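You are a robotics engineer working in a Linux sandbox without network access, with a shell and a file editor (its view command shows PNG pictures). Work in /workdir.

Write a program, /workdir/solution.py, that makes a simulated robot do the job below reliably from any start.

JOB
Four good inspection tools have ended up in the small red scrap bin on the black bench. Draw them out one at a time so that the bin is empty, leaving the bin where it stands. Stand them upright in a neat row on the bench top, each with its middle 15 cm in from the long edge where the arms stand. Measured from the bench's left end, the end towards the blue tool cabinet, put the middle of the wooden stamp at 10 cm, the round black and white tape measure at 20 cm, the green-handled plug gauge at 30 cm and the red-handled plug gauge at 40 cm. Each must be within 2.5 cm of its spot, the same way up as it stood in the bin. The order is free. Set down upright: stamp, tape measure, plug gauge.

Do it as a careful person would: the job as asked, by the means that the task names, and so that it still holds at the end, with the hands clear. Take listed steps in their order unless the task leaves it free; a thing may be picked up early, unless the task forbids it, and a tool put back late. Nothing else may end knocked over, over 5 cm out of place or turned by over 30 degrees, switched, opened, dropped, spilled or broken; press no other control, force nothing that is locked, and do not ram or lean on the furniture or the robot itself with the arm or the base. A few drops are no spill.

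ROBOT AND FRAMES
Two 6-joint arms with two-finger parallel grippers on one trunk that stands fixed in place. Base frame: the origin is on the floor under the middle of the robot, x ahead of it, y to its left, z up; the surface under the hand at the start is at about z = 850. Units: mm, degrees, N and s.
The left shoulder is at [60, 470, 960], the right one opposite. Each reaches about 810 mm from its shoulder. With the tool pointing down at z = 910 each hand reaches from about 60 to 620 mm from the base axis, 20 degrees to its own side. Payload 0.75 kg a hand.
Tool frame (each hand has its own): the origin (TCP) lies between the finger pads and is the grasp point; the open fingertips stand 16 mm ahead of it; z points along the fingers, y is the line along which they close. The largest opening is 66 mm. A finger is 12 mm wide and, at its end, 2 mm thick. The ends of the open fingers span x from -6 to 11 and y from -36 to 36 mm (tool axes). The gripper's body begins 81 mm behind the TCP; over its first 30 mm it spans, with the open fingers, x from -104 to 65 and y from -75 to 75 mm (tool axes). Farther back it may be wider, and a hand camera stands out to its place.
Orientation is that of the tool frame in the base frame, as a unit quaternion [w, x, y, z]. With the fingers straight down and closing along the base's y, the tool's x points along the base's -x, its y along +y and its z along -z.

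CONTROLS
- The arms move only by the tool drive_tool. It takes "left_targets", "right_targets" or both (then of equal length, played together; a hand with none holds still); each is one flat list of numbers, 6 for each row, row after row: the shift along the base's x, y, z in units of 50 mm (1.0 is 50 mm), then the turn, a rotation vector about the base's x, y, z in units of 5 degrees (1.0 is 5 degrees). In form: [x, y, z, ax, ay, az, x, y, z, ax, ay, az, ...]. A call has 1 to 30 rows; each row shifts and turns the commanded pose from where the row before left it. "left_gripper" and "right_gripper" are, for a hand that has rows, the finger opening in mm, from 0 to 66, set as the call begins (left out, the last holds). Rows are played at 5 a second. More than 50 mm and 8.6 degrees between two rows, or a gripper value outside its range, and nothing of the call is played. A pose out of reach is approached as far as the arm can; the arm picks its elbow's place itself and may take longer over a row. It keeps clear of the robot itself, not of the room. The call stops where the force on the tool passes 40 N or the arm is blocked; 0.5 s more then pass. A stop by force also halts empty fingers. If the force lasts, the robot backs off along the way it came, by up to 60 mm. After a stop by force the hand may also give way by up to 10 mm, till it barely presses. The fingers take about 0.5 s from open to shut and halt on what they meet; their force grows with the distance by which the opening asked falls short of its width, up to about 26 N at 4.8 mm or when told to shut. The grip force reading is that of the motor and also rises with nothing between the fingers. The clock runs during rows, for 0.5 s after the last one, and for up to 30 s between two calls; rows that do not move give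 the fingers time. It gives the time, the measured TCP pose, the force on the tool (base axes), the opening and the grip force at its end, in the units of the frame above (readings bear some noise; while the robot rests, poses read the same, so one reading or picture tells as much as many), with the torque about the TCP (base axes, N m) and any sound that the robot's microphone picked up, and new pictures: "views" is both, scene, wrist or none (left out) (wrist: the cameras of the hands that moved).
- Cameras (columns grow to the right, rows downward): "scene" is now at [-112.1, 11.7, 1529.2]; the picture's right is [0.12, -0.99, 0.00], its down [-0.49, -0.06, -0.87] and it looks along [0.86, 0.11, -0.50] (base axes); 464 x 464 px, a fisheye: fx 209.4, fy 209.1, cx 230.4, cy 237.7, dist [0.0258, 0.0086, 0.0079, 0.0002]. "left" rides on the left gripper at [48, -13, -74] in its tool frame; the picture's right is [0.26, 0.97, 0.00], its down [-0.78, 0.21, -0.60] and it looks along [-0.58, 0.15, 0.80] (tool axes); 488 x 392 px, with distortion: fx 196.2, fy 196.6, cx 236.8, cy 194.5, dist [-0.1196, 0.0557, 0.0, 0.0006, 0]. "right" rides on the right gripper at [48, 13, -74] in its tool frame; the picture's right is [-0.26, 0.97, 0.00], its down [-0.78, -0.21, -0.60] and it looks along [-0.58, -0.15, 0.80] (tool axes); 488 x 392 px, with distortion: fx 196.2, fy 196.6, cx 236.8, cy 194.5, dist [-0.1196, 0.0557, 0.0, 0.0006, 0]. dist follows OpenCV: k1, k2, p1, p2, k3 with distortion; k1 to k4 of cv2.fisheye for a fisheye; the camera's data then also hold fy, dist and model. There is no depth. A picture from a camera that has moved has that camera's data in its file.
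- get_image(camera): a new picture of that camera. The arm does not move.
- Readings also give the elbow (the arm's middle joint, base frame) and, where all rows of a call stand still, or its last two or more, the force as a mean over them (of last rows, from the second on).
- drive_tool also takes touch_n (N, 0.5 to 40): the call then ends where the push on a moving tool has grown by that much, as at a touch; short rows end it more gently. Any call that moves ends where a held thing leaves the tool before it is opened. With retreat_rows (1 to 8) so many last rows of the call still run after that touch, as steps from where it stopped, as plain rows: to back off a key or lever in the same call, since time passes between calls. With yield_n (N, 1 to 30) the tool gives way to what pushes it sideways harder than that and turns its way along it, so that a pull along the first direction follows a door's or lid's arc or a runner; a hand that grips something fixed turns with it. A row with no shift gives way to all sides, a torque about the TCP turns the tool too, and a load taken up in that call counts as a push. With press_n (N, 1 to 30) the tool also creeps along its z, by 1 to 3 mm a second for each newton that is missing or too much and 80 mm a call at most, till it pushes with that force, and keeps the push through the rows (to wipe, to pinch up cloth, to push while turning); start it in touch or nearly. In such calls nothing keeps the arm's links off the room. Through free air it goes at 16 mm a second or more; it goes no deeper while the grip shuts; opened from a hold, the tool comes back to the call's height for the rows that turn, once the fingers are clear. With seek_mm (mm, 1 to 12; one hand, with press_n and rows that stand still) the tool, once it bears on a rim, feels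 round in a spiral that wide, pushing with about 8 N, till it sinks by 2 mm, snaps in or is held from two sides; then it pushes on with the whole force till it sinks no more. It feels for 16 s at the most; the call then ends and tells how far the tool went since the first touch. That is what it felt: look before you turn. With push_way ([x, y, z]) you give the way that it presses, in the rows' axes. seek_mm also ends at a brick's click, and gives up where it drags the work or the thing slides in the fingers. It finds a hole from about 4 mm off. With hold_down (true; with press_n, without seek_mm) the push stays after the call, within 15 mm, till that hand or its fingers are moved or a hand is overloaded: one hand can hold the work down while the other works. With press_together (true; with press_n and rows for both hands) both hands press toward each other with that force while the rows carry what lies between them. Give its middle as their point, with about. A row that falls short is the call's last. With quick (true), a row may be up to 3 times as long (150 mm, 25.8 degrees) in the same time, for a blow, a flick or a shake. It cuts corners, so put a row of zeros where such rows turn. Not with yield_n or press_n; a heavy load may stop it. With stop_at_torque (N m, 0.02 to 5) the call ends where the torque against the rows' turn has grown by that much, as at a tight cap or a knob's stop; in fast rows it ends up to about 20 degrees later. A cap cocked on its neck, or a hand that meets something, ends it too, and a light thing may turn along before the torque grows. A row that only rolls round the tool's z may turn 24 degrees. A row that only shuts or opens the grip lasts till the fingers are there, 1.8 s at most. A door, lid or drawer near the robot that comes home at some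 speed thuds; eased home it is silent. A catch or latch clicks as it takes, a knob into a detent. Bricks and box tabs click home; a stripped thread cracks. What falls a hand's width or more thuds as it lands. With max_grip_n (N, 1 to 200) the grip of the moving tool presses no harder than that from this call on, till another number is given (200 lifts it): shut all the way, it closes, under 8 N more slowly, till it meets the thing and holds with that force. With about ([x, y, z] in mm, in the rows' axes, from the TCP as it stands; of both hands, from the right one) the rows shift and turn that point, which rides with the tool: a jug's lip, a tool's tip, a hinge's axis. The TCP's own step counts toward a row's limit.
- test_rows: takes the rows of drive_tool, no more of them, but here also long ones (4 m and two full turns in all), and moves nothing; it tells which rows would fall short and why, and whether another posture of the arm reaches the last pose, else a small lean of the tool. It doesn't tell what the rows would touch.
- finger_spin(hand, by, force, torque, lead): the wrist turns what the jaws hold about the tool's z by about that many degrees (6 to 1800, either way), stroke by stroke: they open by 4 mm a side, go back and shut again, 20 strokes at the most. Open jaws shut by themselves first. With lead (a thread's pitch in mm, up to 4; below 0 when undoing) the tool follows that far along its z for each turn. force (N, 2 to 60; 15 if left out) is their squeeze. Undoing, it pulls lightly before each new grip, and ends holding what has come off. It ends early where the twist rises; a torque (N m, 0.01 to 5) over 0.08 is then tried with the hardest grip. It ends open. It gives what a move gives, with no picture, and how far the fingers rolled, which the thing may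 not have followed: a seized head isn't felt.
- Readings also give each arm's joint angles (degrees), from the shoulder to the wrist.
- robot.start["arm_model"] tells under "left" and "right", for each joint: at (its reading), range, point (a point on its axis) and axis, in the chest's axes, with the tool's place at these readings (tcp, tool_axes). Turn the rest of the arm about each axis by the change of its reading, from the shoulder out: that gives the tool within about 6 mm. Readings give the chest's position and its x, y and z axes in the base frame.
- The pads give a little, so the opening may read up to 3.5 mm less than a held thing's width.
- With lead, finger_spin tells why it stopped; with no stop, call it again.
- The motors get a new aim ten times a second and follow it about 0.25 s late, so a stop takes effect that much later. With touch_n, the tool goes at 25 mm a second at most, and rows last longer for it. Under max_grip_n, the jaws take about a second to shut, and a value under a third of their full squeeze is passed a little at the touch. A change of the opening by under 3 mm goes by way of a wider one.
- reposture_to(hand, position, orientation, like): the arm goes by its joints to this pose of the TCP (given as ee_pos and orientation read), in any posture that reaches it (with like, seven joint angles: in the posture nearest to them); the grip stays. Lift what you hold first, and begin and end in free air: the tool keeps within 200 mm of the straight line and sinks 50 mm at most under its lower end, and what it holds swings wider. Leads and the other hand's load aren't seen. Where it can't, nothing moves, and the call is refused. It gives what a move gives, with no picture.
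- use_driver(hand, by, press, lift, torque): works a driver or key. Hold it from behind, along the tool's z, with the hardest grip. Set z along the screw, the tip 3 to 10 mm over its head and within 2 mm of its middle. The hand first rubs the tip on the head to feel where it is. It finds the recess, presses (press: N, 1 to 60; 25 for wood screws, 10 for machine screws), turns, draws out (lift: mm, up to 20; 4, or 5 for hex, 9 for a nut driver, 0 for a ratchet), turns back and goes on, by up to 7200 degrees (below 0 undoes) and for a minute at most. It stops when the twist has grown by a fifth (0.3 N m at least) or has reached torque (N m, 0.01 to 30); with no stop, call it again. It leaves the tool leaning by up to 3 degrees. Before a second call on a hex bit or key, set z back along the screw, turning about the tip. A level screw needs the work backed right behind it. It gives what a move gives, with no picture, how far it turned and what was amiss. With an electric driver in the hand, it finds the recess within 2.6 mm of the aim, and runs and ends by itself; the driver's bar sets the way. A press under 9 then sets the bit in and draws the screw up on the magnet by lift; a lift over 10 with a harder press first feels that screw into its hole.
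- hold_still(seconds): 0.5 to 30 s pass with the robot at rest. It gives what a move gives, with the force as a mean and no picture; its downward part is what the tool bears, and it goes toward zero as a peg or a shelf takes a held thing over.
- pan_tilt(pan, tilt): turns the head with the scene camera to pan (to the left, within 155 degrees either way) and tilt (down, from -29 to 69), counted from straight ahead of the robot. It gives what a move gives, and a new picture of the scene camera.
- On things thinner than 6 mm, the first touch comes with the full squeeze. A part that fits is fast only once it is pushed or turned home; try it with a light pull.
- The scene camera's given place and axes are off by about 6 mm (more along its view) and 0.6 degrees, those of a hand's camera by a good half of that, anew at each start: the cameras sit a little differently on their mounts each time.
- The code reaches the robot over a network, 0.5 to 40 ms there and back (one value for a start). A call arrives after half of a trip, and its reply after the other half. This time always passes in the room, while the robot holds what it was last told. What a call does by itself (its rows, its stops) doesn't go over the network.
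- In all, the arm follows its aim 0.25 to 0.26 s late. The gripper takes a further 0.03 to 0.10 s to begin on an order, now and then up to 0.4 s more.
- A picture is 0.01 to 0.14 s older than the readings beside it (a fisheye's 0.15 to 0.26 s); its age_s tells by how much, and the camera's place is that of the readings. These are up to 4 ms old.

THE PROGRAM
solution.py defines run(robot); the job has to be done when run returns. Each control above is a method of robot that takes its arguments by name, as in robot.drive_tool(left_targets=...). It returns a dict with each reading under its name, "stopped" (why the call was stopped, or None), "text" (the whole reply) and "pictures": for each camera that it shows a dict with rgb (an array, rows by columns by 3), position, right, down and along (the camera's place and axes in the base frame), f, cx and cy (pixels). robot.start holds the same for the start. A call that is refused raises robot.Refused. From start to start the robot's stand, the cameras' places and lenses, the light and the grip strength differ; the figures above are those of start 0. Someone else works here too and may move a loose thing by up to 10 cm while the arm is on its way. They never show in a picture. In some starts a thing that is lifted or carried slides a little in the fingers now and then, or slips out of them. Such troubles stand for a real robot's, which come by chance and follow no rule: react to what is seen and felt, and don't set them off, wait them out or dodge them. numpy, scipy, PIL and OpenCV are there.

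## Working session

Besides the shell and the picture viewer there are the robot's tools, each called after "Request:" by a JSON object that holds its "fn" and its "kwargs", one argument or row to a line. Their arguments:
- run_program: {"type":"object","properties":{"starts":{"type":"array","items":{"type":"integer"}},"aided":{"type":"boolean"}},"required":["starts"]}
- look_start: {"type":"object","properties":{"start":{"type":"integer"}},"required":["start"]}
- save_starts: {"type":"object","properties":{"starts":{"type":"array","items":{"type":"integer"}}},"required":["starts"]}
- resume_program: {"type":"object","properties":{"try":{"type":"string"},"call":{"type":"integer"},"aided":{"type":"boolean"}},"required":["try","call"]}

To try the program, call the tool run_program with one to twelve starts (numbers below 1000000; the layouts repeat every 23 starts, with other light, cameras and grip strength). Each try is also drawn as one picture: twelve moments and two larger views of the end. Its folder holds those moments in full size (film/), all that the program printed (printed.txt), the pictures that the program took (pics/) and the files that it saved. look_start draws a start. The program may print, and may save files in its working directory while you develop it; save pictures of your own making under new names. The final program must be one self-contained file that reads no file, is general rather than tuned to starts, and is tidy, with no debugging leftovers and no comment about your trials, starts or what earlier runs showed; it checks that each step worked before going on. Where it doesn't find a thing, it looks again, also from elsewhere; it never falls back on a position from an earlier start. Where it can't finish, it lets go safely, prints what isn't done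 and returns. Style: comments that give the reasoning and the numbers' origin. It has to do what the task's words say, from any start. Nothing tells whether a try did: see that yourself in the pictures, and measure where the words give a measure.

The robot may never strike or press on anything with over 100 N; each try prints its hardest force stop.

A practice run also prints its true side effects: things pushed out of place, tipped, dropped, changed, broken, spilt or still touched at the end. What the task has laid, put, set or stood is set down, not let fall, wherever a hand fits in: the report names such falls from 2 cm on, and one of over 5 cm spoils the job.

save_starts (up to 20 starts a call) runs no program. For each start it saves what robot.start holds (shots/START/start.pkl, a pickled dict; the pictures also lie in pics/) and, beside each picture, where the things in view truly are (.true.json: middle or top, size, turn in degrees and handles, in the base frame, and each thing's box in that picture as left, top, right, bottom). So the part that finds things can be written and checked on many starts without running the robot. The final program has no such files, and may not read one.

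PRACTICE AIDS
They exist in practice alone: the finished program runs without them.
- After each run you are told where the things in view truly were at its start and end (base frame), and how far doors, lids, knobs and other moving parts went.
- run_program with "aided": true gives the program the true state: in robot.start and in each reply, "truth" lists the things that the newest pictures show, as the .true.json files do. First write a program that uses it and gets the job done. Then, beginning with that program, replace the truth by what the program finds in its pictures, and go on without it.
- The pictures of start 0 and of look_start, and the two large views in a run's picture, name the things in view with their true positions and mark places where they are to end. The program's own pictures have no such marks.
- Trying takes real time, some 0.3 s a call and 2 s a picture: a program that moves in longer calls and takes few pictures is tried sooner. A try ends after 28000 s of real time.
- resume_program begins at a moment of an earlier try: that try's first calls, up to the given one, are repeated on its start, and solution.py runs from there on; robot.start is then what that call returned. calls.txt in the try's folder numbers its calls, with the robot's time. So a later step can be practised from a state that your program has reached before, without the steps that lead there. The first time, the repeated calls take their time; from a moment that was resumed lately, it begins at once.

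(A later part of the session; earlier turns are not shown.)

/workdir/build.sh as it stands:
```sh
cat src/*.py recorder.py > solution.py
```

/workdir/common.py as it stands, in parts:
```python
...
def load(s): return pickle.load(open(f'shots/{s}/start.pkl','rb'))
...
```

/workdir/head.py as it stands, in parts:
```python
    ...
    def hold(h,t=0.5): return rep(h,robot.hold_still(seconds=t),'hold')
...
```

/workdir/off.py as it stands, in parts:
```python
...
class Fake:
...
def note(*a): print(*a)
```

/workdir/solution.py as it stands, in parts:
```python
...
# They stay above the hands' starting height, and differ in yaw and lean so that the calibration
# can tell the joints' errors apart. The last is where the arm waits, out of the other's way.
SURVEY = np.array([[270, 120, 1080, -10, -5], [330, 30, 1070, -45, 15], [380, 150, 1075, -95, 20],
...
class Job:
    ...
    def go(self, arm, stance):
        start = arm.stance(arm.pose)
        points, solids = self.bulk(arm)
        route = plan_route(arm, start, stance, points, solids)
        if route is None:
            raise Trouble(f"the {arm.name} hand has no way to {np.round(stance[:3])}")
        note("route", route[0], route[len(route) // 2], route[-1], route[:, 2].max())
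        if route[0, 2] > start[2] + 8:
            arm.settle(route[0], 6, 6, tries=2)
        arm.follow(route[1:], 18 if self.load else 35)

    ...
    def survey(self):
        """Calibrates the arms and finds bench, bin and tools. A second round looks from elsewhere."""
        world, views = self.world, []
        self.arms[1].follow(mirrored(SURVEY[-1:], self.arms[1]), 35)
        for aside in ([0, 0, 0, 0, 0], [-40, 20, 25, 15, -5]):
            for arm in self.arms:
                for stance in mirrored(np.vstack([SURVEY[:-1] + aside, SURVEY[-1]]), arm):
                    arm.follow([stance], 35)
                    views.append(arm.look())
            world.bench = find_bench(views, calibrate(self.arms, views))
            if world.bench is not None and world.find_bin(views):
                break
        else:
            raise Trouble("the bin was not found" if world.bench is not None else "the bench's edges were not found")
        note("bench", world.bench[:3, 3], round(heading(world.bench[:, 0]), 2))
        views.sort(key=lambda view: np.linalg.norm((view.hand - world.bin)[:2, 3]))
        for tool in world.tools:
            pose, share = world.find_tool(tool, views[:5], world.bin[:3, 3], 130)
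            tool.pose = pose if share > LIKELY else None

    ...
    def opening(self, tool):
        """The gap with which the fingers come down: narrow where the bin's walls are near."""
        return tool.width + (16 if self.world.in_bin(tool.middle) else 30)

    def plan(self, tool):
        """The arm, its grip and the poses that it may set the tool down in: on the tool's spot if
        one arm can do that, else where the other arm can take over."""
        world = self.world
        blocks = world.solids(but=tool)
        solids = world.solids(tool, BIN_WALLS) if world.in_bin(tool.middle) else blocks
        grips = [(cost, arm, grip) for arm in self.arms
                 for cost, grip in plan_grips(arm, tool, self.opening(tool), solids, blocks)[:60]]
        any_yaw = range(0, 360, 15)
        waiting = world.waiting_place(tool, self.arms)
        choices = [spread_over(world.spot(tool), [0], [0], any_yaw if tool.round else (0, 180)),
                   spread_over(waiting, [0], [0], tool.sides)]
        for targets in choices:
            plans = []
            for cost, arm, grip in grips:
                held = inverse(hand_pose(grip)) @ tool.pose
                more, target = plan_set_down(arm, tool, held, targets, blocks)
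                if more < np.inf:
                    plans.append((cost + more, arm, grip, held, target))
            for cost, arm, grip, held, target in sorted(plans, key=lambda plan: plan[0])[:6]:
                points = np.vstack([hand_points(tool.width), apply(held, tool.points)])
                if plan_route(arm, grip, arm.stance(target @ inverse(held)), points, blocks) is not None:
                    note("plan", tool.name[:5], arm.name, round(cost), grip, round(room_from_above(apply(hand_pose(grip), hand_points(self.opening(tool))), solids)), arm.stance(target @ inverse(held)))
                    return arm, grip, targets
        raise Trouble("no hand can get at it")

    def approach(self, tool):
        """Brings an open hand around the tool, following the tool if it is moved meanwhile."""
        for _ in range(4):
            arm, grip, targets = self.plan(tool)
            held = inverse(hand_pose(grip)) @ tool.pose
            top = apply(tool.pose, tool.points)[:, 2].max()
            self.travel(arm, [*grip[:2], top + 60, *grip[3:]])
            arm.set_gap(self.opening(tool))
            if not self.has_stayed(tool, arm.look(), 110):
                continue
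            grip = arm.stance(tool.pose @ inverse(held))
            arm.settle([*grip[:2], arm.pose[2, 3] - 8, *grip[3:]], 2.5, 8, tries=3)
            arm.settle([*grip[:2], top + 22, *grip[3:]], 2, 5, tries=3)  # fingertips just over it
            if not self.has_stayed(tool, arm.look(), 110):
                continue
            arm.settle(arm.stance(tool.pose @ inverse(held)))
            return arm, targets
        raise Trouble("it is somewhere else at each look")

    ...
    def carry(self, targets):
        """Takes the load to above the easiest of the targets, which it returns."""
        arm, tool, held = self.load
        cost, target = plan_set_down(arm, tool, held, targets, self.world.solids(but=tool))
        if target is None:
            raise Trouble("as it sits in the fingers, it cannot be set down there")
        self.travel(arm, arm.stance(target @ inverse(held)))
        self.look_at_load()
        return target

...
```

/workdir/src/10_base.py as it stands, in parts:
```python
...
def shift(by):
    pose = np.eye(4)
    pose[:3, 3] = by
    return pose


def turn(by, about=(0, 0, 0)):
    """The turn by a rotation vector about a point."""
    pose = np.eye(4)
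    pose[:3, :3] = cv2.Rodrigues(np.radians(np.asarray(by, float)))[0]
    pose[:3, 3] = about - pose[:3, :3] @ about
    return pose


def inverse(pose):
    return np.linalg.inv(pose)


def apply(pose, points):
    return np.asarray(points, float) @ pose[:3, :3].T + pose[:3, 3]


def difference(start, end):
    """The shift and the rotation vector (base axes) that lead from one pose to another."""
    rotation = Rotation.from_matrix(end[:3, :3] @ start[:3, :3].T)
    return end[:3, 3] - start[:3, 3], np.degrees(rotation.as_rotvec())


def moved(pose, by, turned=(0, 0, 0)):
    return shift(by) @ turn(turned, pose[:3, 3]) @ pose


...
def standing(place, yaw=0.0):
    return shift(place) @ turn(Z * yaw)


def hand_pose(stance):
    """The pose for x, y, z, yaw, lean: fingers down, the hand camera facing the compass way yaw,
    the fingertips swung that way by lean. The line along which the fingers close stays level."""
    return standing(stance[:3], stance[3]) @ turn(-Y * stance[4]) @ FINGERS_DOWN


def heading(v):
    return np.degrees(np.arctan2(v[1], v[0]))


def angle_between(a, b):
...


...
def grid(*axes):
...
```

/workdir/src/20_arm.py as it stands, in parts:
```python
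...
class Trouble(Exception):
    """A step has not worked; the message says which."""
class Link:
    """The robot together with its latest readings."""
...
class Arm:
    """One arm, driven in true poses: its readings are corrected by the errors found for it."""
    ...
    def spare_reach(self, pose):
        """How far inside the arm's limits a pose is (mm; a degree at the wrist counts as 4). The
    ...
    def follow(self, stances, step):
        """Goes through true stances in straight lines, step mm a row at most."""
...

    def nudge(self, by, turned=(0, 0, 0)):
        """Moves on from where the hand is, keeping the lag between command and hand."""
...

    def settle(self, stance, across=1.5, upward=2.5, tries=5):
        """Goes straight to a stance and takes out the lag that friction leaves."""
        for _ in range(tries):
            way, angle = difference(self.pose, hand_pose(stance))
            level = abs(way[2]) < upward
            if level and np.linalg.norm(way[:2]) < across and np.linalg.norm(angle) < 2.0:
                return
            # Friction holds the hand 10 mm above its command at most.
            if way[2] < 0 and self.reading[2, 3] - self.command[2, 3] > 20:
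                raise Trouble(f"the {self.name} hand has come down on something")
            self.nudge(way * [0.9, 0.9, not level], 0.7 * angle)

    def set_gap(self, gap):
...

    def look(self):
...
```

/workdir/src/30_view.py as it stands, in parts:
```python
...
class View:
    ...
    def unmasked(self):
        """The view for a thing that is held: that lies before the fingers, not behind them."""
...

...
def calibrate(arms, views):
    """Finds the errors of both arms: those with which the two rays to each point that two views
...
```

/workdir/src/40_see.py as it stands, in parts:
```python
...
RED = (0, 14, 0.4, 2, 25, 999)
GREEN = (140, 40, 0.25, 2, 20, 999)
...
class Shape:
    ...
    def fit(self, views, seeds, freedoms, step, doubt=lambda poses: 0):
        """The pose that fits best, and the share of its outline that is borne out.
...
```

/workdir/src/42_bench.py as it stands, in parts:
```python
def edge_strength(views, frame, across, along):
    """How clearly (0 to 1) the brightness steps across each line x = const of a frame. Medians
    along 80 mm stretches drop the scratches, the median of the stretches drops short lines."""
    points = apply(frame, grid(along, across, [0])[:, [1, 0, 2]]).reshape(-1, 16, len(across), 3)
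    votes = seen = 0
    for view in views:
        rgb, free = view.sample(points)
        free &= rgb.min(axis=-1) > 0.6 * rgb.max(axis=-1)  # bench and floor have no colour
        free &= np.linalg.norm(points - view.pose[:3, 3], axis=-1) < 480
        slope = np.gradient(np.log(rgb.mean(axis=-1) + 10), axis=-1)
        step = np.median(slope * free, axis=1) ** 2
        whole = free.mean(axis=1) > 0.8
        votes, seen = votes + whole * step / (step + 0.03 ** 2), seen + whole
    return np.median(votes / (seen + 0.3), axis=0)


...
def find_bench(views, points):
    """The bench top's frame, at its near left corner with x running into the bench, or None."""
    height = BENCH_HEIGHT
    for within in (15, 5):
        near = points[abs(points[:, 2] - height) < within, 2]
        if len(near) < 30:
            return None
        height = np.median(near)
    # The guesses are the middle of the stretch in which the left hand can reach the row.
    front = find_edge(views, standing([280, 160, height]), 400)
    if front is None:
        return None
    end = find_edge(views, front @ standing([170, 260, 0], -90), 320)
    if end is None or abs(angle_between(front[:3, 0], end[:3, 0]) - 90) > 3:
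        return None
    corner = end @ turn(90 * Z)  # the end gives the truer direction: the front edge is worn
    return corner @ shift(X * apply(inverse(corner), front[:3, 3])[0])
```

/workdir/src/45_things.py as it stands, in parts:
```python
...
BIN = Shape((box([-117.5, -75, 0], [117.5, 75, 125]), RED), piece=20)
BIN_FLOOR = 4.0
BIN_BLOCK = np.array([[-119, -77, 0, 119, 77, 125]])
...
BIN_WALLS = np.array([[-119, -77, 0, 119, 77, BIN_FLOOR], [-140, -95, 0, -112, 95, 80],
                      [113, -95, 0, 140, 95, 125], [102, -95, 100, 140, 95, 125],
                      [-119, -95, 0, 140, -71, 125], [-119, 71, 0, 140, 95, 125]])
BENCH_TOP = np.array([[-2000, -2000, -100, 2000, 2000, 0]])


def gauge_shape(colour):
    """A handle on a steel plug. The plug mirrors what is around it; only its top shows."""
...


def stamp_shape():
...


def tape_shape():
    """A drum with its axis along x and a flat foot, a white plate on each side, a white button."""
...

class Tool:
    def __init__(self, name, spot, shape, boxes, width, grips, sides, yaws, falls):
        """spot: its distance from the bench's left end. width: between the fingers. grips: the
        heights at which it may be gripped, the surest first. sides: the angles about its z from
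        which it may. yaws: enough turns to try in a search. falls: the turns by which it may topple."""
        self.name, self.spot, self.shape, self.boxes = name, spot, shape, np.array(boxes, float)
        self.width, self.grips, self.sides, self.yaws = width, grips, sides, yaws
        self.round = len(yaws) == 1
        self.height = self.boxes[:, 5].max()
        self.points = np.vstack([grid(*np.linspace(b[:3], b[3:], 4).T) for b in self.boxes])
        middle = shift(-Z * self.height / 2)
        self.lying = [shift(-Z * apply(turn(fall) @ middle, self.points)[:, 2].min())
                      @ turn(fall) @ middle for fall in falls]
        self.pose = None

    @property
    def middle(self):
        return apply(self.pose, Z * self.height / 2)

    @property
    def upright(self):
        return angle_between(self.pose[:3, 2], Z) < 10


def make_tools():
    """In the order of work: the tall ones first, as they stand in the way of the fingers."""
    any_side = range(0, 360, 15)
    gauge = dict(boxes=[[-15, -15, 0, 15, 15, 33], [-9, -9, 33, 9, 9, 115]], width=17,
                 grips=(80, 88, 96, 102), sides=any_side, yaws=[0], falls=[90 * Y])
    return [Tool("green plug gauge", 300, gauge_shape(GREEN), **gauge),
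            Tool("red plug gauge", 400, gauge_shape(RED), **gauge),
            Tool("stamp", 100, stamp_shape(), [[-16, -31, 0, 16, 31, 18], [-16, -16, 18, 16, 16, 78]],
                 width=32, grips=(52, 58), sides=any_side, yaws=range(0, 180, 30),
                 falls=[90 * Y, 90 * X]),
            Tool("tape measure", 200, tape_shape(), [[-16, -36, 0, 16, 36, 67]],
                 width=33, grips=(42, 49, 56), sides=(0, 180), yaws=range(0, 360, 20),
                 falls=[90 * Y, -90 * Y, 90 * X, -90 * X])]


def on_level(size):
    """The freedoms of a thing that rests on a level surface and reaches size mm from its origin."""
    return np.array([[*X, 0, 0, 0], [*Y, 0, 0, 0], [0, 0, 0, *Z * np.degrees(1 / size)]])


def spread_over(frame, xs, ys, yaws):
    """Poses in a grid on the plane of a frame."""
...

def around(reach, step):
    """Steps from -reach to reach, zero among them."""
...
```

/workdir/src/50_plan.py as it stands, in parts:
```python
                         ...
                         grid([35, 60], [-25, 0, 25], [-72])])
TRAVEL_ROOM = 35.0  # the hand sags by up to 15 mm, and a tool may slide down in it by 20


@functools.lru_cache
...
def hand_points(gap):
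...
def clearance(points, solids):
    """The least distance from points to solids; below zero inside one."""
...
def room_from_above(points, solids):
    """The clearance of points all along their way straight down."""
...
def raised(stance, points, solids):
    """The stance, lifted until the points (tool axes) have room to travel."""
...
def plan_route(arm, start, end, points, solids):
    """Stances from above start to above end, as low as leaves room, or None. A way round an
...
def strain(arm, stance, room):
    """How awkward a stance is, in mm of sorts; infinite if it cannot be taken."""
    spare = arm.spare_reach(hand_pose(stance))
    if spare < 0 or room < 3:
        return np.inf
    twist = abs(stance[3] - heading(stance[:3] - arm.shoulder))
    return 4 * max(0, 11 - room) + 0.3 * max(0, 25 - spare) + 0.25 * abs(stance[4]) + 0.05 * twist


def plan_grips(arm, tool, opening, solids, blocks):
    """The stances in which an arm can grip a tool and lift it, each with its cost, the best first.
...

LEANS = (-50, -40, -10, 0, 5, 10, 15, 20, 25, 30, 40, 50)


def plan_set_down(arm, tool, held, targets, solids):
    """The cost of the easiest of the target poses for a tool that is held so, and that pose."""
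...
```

```bash
cd /workdir; python3 - <<'E'
import re
def sub(f,a,b,n=1):
    s=open(f).read(); assert s.count(a)>=1,(f,a); open(f,'w').write(s.replace(a,b) if n==0 else s.replace(a,b,n))

# arm: tolerances in the hand's axes
sub('src/20_arm.py','''    def settle(self, stance, across=1.5, upward=2.5, tries=5):
        """Goes straight to a stance and takes out the lag that friction leaves."""
        for _ in range(tries):
            way, angle = difference(self.pose, hand_pose(stance))
            level = abs(way[2]) < upward
            if level and np.linalg.norm(way[:2]) < across and np.linalg.norm(angle) < 2.0:
                return
''','''    def settle(self, stance, across, upward, tries=3):
        """Goes straight to a stance and takes out the lag that friction leaves."""
        for _ in range(tries):
            way, angle = difference(self.pose, hand_pose(stance))
            level = abs(way[2]) < upward
            if level and np.linalg.norm(way[:2]) < across and np.linalg.norm(angle) < 3.0:
                return
''')
sub('src/42_bench.py','''    return corner @ shift(X * apply(inverse(corner), front[:3, 3])[0])''',
'''    return corner @ shift(X * (apply(inverse(corner), front[:3, 3])[0] - WORN_RIM))''')
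sub('src/42_bench.py','def edge_strength','''WORN_RIM = 3.0  # the front edge is worn bright, so its dark side begins this far in


def edge_strength''')

s=open('src/45_things.py').read()
a=s.index('class Tool:'); b=s.index('def on_level')
s=s[:a]+'''class Tool:
    def __init__(self, name, spot, shape, boxes, width, grips, sides, symmetry, falls):
        """spot: its distance from the bench's left end. width: between the fingers. grips: the
        heights at which it may be gripped, the surest first. sides: the angles about its z from
        which it may. symmetry: the turn about z after which it looks the same. falls: the turns
        by which it may topple."""
        self.name, self.spot, self.shape, self.boxes = name, spot, shape, np.array(boxes, float)
        self.width, self.grips, self.sides, self.symmetry = width, grips, sides, symmetry
        self.height = self.boxes[:, 5].max()
        self.points = np.vstack([grid(*np.linspace(b[:3], b[3:], 4).T) for b in self.boxes])
        middle = shift(-Z * self.height / 2)
        self.lying = [shift(-Z * apply(turn(fall) @ middle, self.points)[:, 2].min())
                      @ turn(fall) @ middle for fall in falls]
        self.pose = None  # while it is not known,
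        self.lost_at = None  # this is where to look first

    @property
    def middle(self):
        return apply(self.pose, Z * self.height / 2)

    @property
    def upright(self):
        return angle_between(self.pose[:3, 2], Z) < 10

    def lose(self, place):
        self.pose, self.lost_at = None, place


def make_tools():
    """In the order of work: the tall ones first, as they stand in the way of the fingers."""
    gauge = dict(boxes=[[-15, -15, 0, 15, 15, 33], [-8, -8, 33, 8, 8, 115]], width=17,
                 grips=(72, 80, 88, 96), sides=ANY_SIDE, symmetry=5, falls=[90 * Y])
    return [Tool("green plug gauge", 300, gauge_shape(GREEN), **gauge),
            Tool("red plug gauge", 400, gauge_shape(RED), **gauge),
            Tool("stamp", 100, stamp_shape(),
                 boxes=[[-16, -31, 0, 16, 31, 18], [-16, -16, 18, 16, 16, 78]], width=32,
                 grips=(52, 58), sides=ANY_SIDE, symmetry=180, falls=[90 * Y, 90 * X]),
            Tool("tape measure", 200, tape_shape(),
                 boxes=[[-16, -36, 0, 16, 36, 67]], width=33, grips=(40, 46, 51, 56),
                 sides=(0, 180), symmetry=360, falls=[90 * Y, -90 * Y, 90 * X, -90 * X])]


'''+s[b:]
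s=s.replace('''BENCH_TOP = np.array([[-2000, -2000, -100, 2000, 2000, 0]])
''','''BENCH_TOP = np.array([[-2000, -2000, -200, 2000, 2000, 0]])
ANY_SIDE = range(0, 360, 15)
''')
open('src/45_things.py','w').write(s)

s=open('src/50_plan.py').read()
s=s.replace('''LEANS = (-50, -40, -10, 0, 5, 10, 15, 20, 25, 30, 40, 50)


''','')
s=s.replace('''slide down in it by 20
''','''slide down in it by 20
LEANS = (-50, -40, -10, 0, 5, 10, 15, 20, 25, 30, 40, 50)  # the steep ones stand a fallen tool up
''')
s=s.replace('4 * max(0, 11 - room)','5 * max(0, 9 - room)')
open('src/50_plan.py','w').write(s)
E
cat > src/60_world.py <<'E'
# ---------------------------------------------------------------------------------------------
# What is known of the bench
# ---------------------------------------------------------------------------------------------

ROW_DEPTH = 150.0  # from the task
NEAR_ENOUGH = 12.0  # half of the task's 25 mm; the other half is left for errors of measuring
SURE, LIKELY, CHANCE = 0.42, 0.28, 0.2  # shares of an outline that the pictures bear out


class World:
    def __init__(self):
        self.bench = self.bin = None
        self.tools = make_tools()

    def known(self, but=None):
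        return [tool for tool in self.tools if tool is not but and tool.pose is not None]

    def in_bin(self, places, margin=0.0):
        off = abs(apply(inverse(self.bin), places)[..., :2])
        return np.all(off < BIN_BLOCK[0, 3:5] - margin, axis=-1)

    def solids(self, but=None, bin_boxes=BIN_BLOCK):
        tools = [(tool.pose, tool.boxes) for tool in self.known(but)]
        return [(self.bench, BENCH_TOP), (self.bin, bin_boxes), *tools]

    def obstacles(self, but=None):
        """What a travelling hand keeps off. A tool that is lost may stand anywhere."""
        lost = [tool for tool in self.tools if tool.pose is None]
        return self.solids(but) + [(shift(Z * tool.height) @ self.bench, BENCH_TOP) for tool in lost]

    def spot(self, tool):
        return self.bench @ shift([ROW_DEPTH, -tool.spot, 0])

    def miss(self, tool):
        """How far from its spot a tool stands."""
        if tool.pose is None or not tool.upright:
            return np.inf
        return np.linalg.norm((tool.pose - self.spot(tool))[:2, 3])

    def waiting_place(self, tool, arms):
        """A free place to hand a tool over: near to both arms, yet not at the bench's very edge."""
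        def cost(pose):
            place, depth = pose[:3, 3], (inverse(self.bench) @ pose)[0, 3]
            crowding = max(0, 78 - clearance(place[None] + 20 * Z, things))  # 78 is half a hand
            reach = max(np.linalg.norm(place - arm.shoulder) for arm in arms)
            return reach + 0.5 * max(0, 120 - depth) + 20 * crowding

        things = self.solids(but=tool)[1:]
        return min(spread_over(self.bench, range(55, 250, 20), range(-800, -50, 10), [0]), key=cost)

    def destinations(self, tool, arms):
        """The poses that a tool may be set down in, in groups, each with the cost of the moves
        that then remain: on its spot; where the other arm can take it over; and, if it has fallen
        over, lying square to an arm, as a hand can then swing it upright."""
        waiting = self.waiting_place(tool, arms)
        squared = ANY_SIDE if tool.symmetry < 180 else (0, 180)
        groups = [(0, spread_over(self.spot(tool), [0], [0], squared)),
                  (25, spread_over(waiting, [0], [0], tool.sides))]
        if not tool.upright:
            place = waiting[:3, 3]
            rest = shift([*-tool.middle[:2], -apply(tool.pose, tool.points)[:, 2].min()]) @ tool.pose
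            yaws = [heading(place - arm.shoulder) + square - heading(rest[:, 2])
                    for arm in arms for square in (-90, 90)]
            groups.append((150, [standing(place, yaw) @ rest for yaw in yaws]))
        return groups

    def find_bin(self, views):
        """Finds the bin anywhere on the bench, or again within the 100 mm that it may be moved."""
        if self.bin is None:
            seeds = spread_over(self.bench, range(70, 330, 25), range(-900, -70, 25), around(80, 20))
        else:
            seeds = spread_over(self.bin, around(100, 25), around(100, 25), around(30, 15))
        pose, share = BIN.fit(views, seeds, on_level(120), 25)
        note("bin", pose[:2, 3], round(heading(pose[:, 0]), 1), round(share, 2))
        if share > LIKELY:
            self.bin = pose
        return share > LIKELY

    def resting_poses(self, tool, centre, reach, toppled):
        """The poses around a place in which a tool could rest, on the bench or in the bin."""
        frame = shift([*centre[:2], self.bench[2, 3]])
        places = spread_over(frame, around(reach, 8), around(reach, 8), [0])
        at = places[:, :3, 3]
        inside = self.in_bin(at, 12)
        at[inside, 2] += BIN_FLOOR
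        x, y, _ = apply(inverse(self.bench), at).T
        free = (inside | ~self.in_bin(at, -8)) & (x > 0) & (y < 0)
        free &= np.linalg.norm(at[:, :2] - centre[:2], axis=1) <= reach
        for other in self.known(but=tool):
            free &= np.linalg.norm((at - other.middle)[:, :2], axis=1) > 24
        rests = [turn(Z * yaw) for yaw in range(0, tool.symmetry, 20)]
        if toppled:
            rests += [turn(Z * yaw) @ rest for yaw in ANY_SIDE for rest in tool.lying]
        return np.concatenate([places[free] @ rest for rest in rests])

    def find_tool(self, tool, views, centre, reach, toppled=False):
        """The tool's best pose around a place, and the share of its outline that is borne out."""
        seeds = self.resting_poses(tool, centre, reach, toppled)
        if not len(seeds):
            return None, 0.0
        pose, share = tool.shape.fit(views, seeds, on_level(35), 8)
        note("found", tool.name[:5], reach, pose[:3, 3], round(heading(pose[:, 0])), round(angle_between(pose[:3, 2], Z)), round(share, 2))
        return pose, share

    def confirm(self, tool, views):
        """Fits a tool afresh about where it was. If the views show it more clearly elsewhere, or
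        no better than chance would, it is lost."""
        place, toppled = tool.middle, not tool.upright
        pose, share = self.find_tool(tool, views, place, 18, toppled)
        elsewhere = self.find_tool(tool, views, place, 110, toppled)[1] if share < SURE else 0
        if share < max(CHANCE, elsewhere - 0.08):
            tool.lose(place)
        elif share > LIKELY:
            twins = [pose @ turn(Z * yaw) for yaw in range(0, 360, tool.symmetry)]
            tool.pose = min(twins, key=lambda twin: np.linalg.norm(twin - tool.pose))


def find_held(tool, view, held):
    """How a tool that was held so (its pose in the hand's frame) sits in the fingers now."""
    before = view.hand @ held
    grip, (x, y, z) = view.hand[:3, 3], view.hand[:3, :3].T
    seeds = [shift(x * a + z * b) @ turn(y * swing, grip) @ before
             for a, b, swing in grid(around(18, 6), range(-12, 37, 6), around(30, 10))]
    freedoms = np.array([[*x, 0, 0, 0], [*z, 0, 0, 0], [*0.3 * y, 0, 0, 0],
                         [*np.cross(y, before[:3, 3] - grip) / 40, *np.degrees(y / 40)],
                         [0, 0, 0, *np.degrees(before[:3, 2] / 40)]])

    def doubt(poses):
        """One picture tells depth poorly, so each mm of sliding and degree of turning must pay."""
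        change = poses - before
        return (0.6 * np.linalg.norm(change @ [0, 0, tool.height / 2, 1], axis=1)
                + 0.7 * np.degrees(np.linalg.norm(change[:, :3, :3], axis=(1, 2))))

    pose, share = tool.shape.fit([view.unmasked()], seeds, freedoms, 6, doubt)
    note("held", tool.name[:5], pose[:3, 3] - before[:3, 3], difference(before, pose)[1], round(share, 2))
    return inverse(view.hand) @ pose


E
cat > src/70_job.py <<'E'
# ---------------------------------------------------------------------------------------------
# The job
# ---------------------------------------------------------------------------------------------

# Stances from which the left hand looks the bench over; the right one takes their mirror images.
# They stay above the hands' starting height, and differ in yaw and lean so that the calibration
# can tell the joints' errors apart. The last is where the arm waits, out of the other's way.
SURVEY = np.array([[270, 120, 1080, -10, -5], [330, 30, 1070, -45, 15], [380, 150, 1075, -95, 20],
                   [350, 150, 1080, -100, -15], [390, 180, 1070, -60, 0], [420, 150, 1070, -20, 20],
                   [380, 250, 1070, 40, 0], [400, 270, 1100, 0, -18], [270, 280, 1100, -90, 0],
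                   [300, 380, 1100, 0, -18], [260, 400, 1100, -25, 0]], float)
STEPS_A_TOOL = 24  # four are needed at most; the rest are for putting things right
ROUNDS = 3  # of placing the tools and then inspecting the row


def mirrored(stances, arm):
    return stances * [1, arm.side, 1, arm.side, 1]


class Job:
    def __init__(self, robot):
        link = Link(robot)
        self.arms = [Arm(link, "right"), Arm(link, "left")]
        self.world = World()
        self.arm = self.arms[0]  # the one at work
        self.load = self.held = None  # the tool in its fingers, and its pose in the hand's frame

    # Getting about

    def use(self, arm):
        """One arm works at a time; the other one waits out of its way."""
        if arm is not self.arm:
            self.park()
        self.arm = arm

    def park(self):
        stance = mirrored(SURVEY[-1], self.arm)
        if np.linalg.norm(self.arm.pose[:3, 3] - stance[:3]) > 40:
            self.travel(stance)

    def bulk(self):
        """The points of the hand and its load, and the solids that they must keep off."""
        points = hand_points(self.arm.gap)
        if self.load:
            points = np.vstack([points, apply(self.held, self.load.points)])
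        return points, self.world.obstacles(but=self.load)

    def rise(self):
        """Lifts the hand straight up until it has room to travel."""
        start = self.arm.stance(self.arm.pose)
        end = raised(start, *self.bulk())
        if end[2] > start[2] + 8:
            self.arm.settle(end, 8, 8)

    def travel(self, stance):
        """Takes the hand, empty or laden, to above a stance."""
        arm = self.arm
        route = plan_route(arm, arm.stance(arm.pose), stance, *self.bulk())
        if route is None:
            raise Trouble(f"the {arm.name} hand has no way to {np.round(stance[:3])}")
        self.rise()
        arm.follow(route[1:], 18 if self.load else 35)

    # Looking

    def survey(self):
        """Calibrates the arms and finds bench, bin and tools. A second round looks from elsewhere."""
        world, views = self.world, []
        self.arms[1].follow(SURVEY[-1:], 35)
        for aside in ([0, 0, 0, 0, 0], [-40, 20, 25, 15, -5]):
            for arm in self.arms:
                for stance in mirrored(np.vstack([SURVEY[:-1] + aside, SURVEY[-1]]), arm):
                    arm.follow([stance], 35)
                    views.append(arm.look())
            world.bench = find_bench(views, calibrate(self.arms, views))
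            if world.bench is not None and world.find_bin(views):
                break
        else:
            raise Trouble(f"the {'bench' if world.bench is None else 'bin'} was not found")
        note("bench", world.bench[:3, 3], round(heading(world.bench[:, 0]), 2))
        views.sort(key=lambda view: np.linalg.norm((view.hand - world.bin)[:2, 3]))
        for tool in world.tools:
            tool.pose, share = world.find_tool(tool, views[:5], world.bin[:3, 3], 130)
            if share < LIKELY:
                tool.lose(world.bin[:3, 3])

    def look_at(self, place, *asides):
        """Pictures of a place from high up, by the nearer arm, its view turned by each aside."""
        arm = min(self.arms, key=lambda arm: np.linalg.norm(place - arm.shoulder))
        views = []
        for aside in asides:
            yaw = heading(place - arm.shoulder) + aside
            for lean, back in grid((0, 10, 20, 30), (30, 60)):
                x, y, _ = apply(standing(place, yaw), -X * (back + 3 * lean))
                stance = np.array([x, y, self.world.bench[2, 3] + 215, yaw, lean])
                if arm.spare_reach(hand_pose(stance)) > 5:
                    self.use(arm)
                    self.travel(stance)
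                    arm.set_gap(66)
                    views.append(arm.look())
                    break
        return views

    def search(self, tool):
        """Looks for a tool from two sides: where it was lost, then farther and farther away."""
        world = self.world
        places = [world.bin[:3, 3], *apply(world.bench, grid((90, 260), range(-80, -900, -170), [0]))]
        places.sort(key=lambda place: np.linalg.norm(place - tool.lost_at))
        best, found = LIKELY, None
        for place in [tool.lost_at, *places]:
            views = self.look_at(place, -40, 40)
            if not views:
                continue
            if world.in_bin(place, -40):
                world.find_bin(views)
            pose, share = world.find_tool(tool, views, place, 130, toppled=True)
            if share > best:
                best, found = share, pose
            if best > SURE:
                break
        tool.pose = found

    def has_stayed(self, tool):
        """Finds a tool afresh from the hand; false if that is too far off for the plan to hold."""
        before = tool.pose
        self.world.confirm(tool, [self.arm.look()])
        if tool.pose is None:
            raise Trouble("it is not where it should be")
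        way, angle = difference(before, tool.pose)
        return np.linalg.norm(way) < 6 and np.linalg.norm(angle) < 10

    # Moving a tool

    def opening(self, tool):
        """The gap with which the fingers come down: narrow where the bin's walls are near."""
        return tool.width + (14 if self.world.in_bin(tool.middle) else 30)

    def plan(self, tool):
        """The arm and the grip with which the whole of the tool's next move is easiest."""
        world = self.world
        blocks = world.solids(but=tool)
        solids = world.solids(tool, BIN_WALLS) if world.in_bin(tool.middle) else blocks
        groups = world.destinations(tool, self.arms)
        options = [(cost + later, arm, grip, targets) for arm in self.arms
                   for cost, grip in plan_grips(arm, tool, self.opening(tool), solids, blocks)
                   for later, targets in groups]
        least, best = np.inf, None
        for cost, arm, grip, targets in sorted(options, key=lambda option: option[0]):
            if cost >= least:
                break
            held = inverse(hand_pose(grip)) @ tool.pose
            more, target = plan_set_down(arm, tool, held, targets, blocks)
            if cost + more < least:
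                points = np.vstack([hand_points(tool.width), apply(held, tool.points)])
                if plan_route(arm, grip, arm.stance(target @ inverse(held)), points, blocks) is not None:
                    least, best = cost + more, (arm, grip)
                    told = arm.name, round(least), grip, round(room_from_above(apply(hand_pose(grip), hand_points(self.opening(tool))), solids)), arm.stance(target @ inverse(held))  # note(
        if best is None:
            raise Trouble("no hand can get at it")
        note("plan", tool.name[:5], *told)
        return best

    def approach(self, tool):
        """Brings an open hand around the tool, following the tool if it is moved meanwhile."""
        for _ in range(4):
            arm, grip = self.plan(tool)
            to_hand = inverse(tool.pose) @ hand_pose(grip)
            top = apply(tool.pose, tool.points)[:, 2].max()
            self.use(arm)
            self.travel([*grip[:2], top + 60, *grip[3:]])
            arm.set_gap(self.opening(tool))
            if not self.has_stayed(tool):
                continue
            grip = arm.stance(tool.pose @ to_hand)
            arm.settle([*grip[:2], arm.pose[2, 3] - 8, *grip[3:]], 2.5, 8)
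            arm.settle([*grip[:2], top + 22, *grip[3:]], 2, 5)  # the fingertips are just over it
            if self.has_stayed(tool):
                return arm.settle(arm.stance(tool.pose @ to_hand), 3, 3, tries=4)
        raise Trouble("it is somewhere else at each look")

    def is_holding(self):
        # The pads give by 3.5 mm, and the fingers reach down to the neck of the stamp's knob.
        return self.load and self.load.width - 12 < self.arm.gap < self.load.width + 6

    def check_grip(self):
        if not self.is_holding():
            raise Trouble(f"it is not in the fingers, which are {self.arm.gap:.0f} mm apart")

    def pick_up(self, tool):
        self.approach(tool)
        self.load, self.held = tool, inverse(self.arm.pose) @ tool.pose
        self.arm.set_gap(0)
        self.check_grip()

    def look_at_load(self):
        """Checks that the tool is still held; true if it has slid in the fingers."""
        view = self.arm.look()
        self.check_grip()
        seen = find_held(self.load, view, self.held)
        slid = np.linalg.norm((seen - self.held)[:3, 3]) > 7  # less is within one picture's error
        if slid:
            self.held = seen
        return slid

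    def carry(self):
        """Takes the load to above the best place for it, and returns its pose there."""
        arm, tool, world = self.arm, self.load, self.world
        groups = [targets for _, targets in world.destinations(tool, self.arms)] + [[tool.pose]]
        for _ in range(3):
            plans = (plan_set_down(arm, tool, self.held, targets, world.solids(but=tool)) for targets in groups)
            target = next((target for cost, target in plans if cost < np.inf), None)
            if target is None:
                raise Trouble("as it sits in the fingers, it cannot be set down")
            self.travel(arm.stance(target @ inverse(self.held)))
            if not self.look_at_load():
                break
        return target

    def lower(self, depth):
        """Lowers the load until something bears it, which is expected after depth mm. The force
        reading is mostly friction, so the touch is told by the hand ceasing to follow."""
        arm, unfollowed = self.arm, 0.0
        while depth > -16 and unfollowed < (4 if depth < 4 else 10):
            before = arm.pose[2, 3]
            arm.nudge(-3 * Z)
            sunk = before - arm.pose[2, 3]
            depth -= sunk
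            unfollowed = unfollowed + 3 - sunk if sunk < 1.5 else 0.0
        note("down", self.load.name[:5], round(depth, 1), round(unfollowed, 1), arm.gap)
        arm.nudge(Z * unfollowed)  # or the hand would drop by as much when it opens

    def put_down(self):
        """Carries the load off, sets it down, and sees where it has come to stand."""
        arm, tool = self.arm, self.load
        target = self.carry()
        stance = arm.stance(target @ inverse(self.held))
        arm.settle(stance + [0, 0, 24, 0, 0], 3, 6, tries=2)
        arm.settle(stance + [0, 0, 11, 0, 0], 2.5, 4)
        self.lower(arm.pose[2, 3] - stance[2])
        self.check_grip()
        tool.pose, self.load = target, None
        arm.set_gap(self.opening(tool))
        self.rise()
        self.has_stayed(tool)

    def recover(self, tool):
        """After a failed step: keeps a load that is still held, else frees and lifts the hand."""
        arm = self.arm
        if self.load:
            arm.set_gap(0)
            if self.is_holding():
                self.rise()
                self.look_at_load()
                return
            self.load = None
            tool.lose(apply(arm.pose @ self.held, Z * tool.height / 2))
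            arm.set_gap(arm.gap + 10)
        elif tool.pose is not None:
            tool.lose(tool.middle)
        self.rise()

    def place(self, tool):
        """Takes whichever step is next for a tool, until it stands on its spot."""
        failed = False
        for _ in range(STEPS_A_TOOL):
            try:
                if failed:
                    self.recover(tool)
                elif self.load:
                    self.put_down()
                elif tool.pose is None:
                    self.search(tool)
                    if tool.pose is None:
                        return
                elif self.world.miss(tool) > NEAR_ENOUGH:
                    self.pick_up(tool)
                else:
                    return
                failed = False
            except Trouble as trouble:
                print(f"{tool.name}: {trouble}")
                failed = True

    def work(self):
        world = self.world
        self.survey()
        for _ in range(ROUNDS):
            for tool in world.tools:
                self.place(tool)
            for tool in sorted(world.known(), key=lambda tool: tool.spot):
                world.confirm(tool, self.look_at(tool.middle, 0))
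            if all(world.miss(tool) <= NEAR_ENOUGH for tool in world.tools):
                break
        self.park()
        note("misses", [round(world.miss(tool), 1) for tool in world.tools])


def run(robot):
    Job(robot).work()
E
cat > t25.py <<'E'
from off import *
L=pickle.load(open('runs/008_start1/log.pkl','rb'))
for e in(0,-50,-100):
    J=Job(Fake(L[0][2])); W=J.world; W.bench=shift([300+e,400,850]); W.bin=shift([430+e,-170,850])
    for t,p in zip(W.tools,((490,-140),(490,-200),(355,-170),(420,-170))): t.pose=shift([p[0]+e,p[1],854])
    t0=time.time()
    for t in W.tools:
        while W.miss(t)>1:
            arm,grip=J.plan(t); held=inverse(hand_pose(grip))@t.pose
            t.pose=next(T for c,T in (plan_set_down(arm,t,held,g,W.solids(t)) for _,g in W.destinations(t,J.arms)) if c<np.inf)
    print(time.time()-t0)
E
python3 t25.py
```

```text
plan green right 54 [ 490. -140.  942.   60.   25.] 9 [355.   0. 938.  45.  25.]
plan green left 4 [355.   0. 922. -60.   5.] 34 [450. 100. 922. -45.   5.]
plan red p right 31 [ 490. -200.  934.  -45.   20.] 12 [450.  -0. 930.  45.  20.]
plan stamp right 33 [ 355. -170.  906.    0.    0.] 12 [355.   0. 902.  75.   0.]
plan stamp left 6 [355.   0. 902. -75.   5.] 15 [450. 300. 902.  30.   5.]
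plan tape  right 44 [ 420. -170.  905.   90.    0.] 11 [355.   0. 901.  90.   0.]
plan tape  left 9 [355.   0. 890. -90.  10.] 14 [450. 200. 890. -90.  10.]
13.706936597824097
plan green right 52 [ 440. -140.  942.   60.   20.] 9 [345.  -0. 938.  60.  20.]
plan green left 3 [345.   0. 922. -60.   5.] 34 [400. 100. 922. -45.   5.]
plan red p right 19 [ 440. -200.  934.  -45.   15.] 9 [400.   0. 930.  60.  15.]
plan stamp right 29 [ 305. -170.  906.    0.    0.] 12 [305. -10. 902.  90.   0.]
plan stamp left 5 [305. -10. 902. -90.   5.] 16 [400. 300. 902.  -0.   5.]
plan tape  right 39 [ 370. -170.  905.   90.    0.] 11 [305. -10. 901.  90.   0.]
plan tape  left 9 [305. -10. 890. -90.  10.] 11 [400. 200. 890. -90.  10.]
13.231371641159058
plan green right 35 [ 390. -140.  942.   60.   25.] 9 [350. 100. 938.  60.  25.]
plan red p right 19 [ 390. -200.  934.  -45.   15.] 9 [350.   0. 930.  60.  15.]
plan stamp right 29 [ 255. -170.  906.    0.    0.] 12 [255. -10. 902.  90.   0.]
plan stamp left 5 [ 255.  -10.  902. -105.    5.] 13 [350. 300. 902. -15.   5.]
plan tape  right 38 [ 320. -170.  905.   90.    0.] 11 [255. -10. 901.  90.   0.]
plan tape  left 8 [255. -10. 890. -90.  10.] 11 [350. 200. 890. -90.  10.]
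9.866063594818115
```

```bash
cd /workdir; sh build.sh; python3 -c "import ast;ast.parse(open('solution.py').read())"
```

```text
(no output)
```

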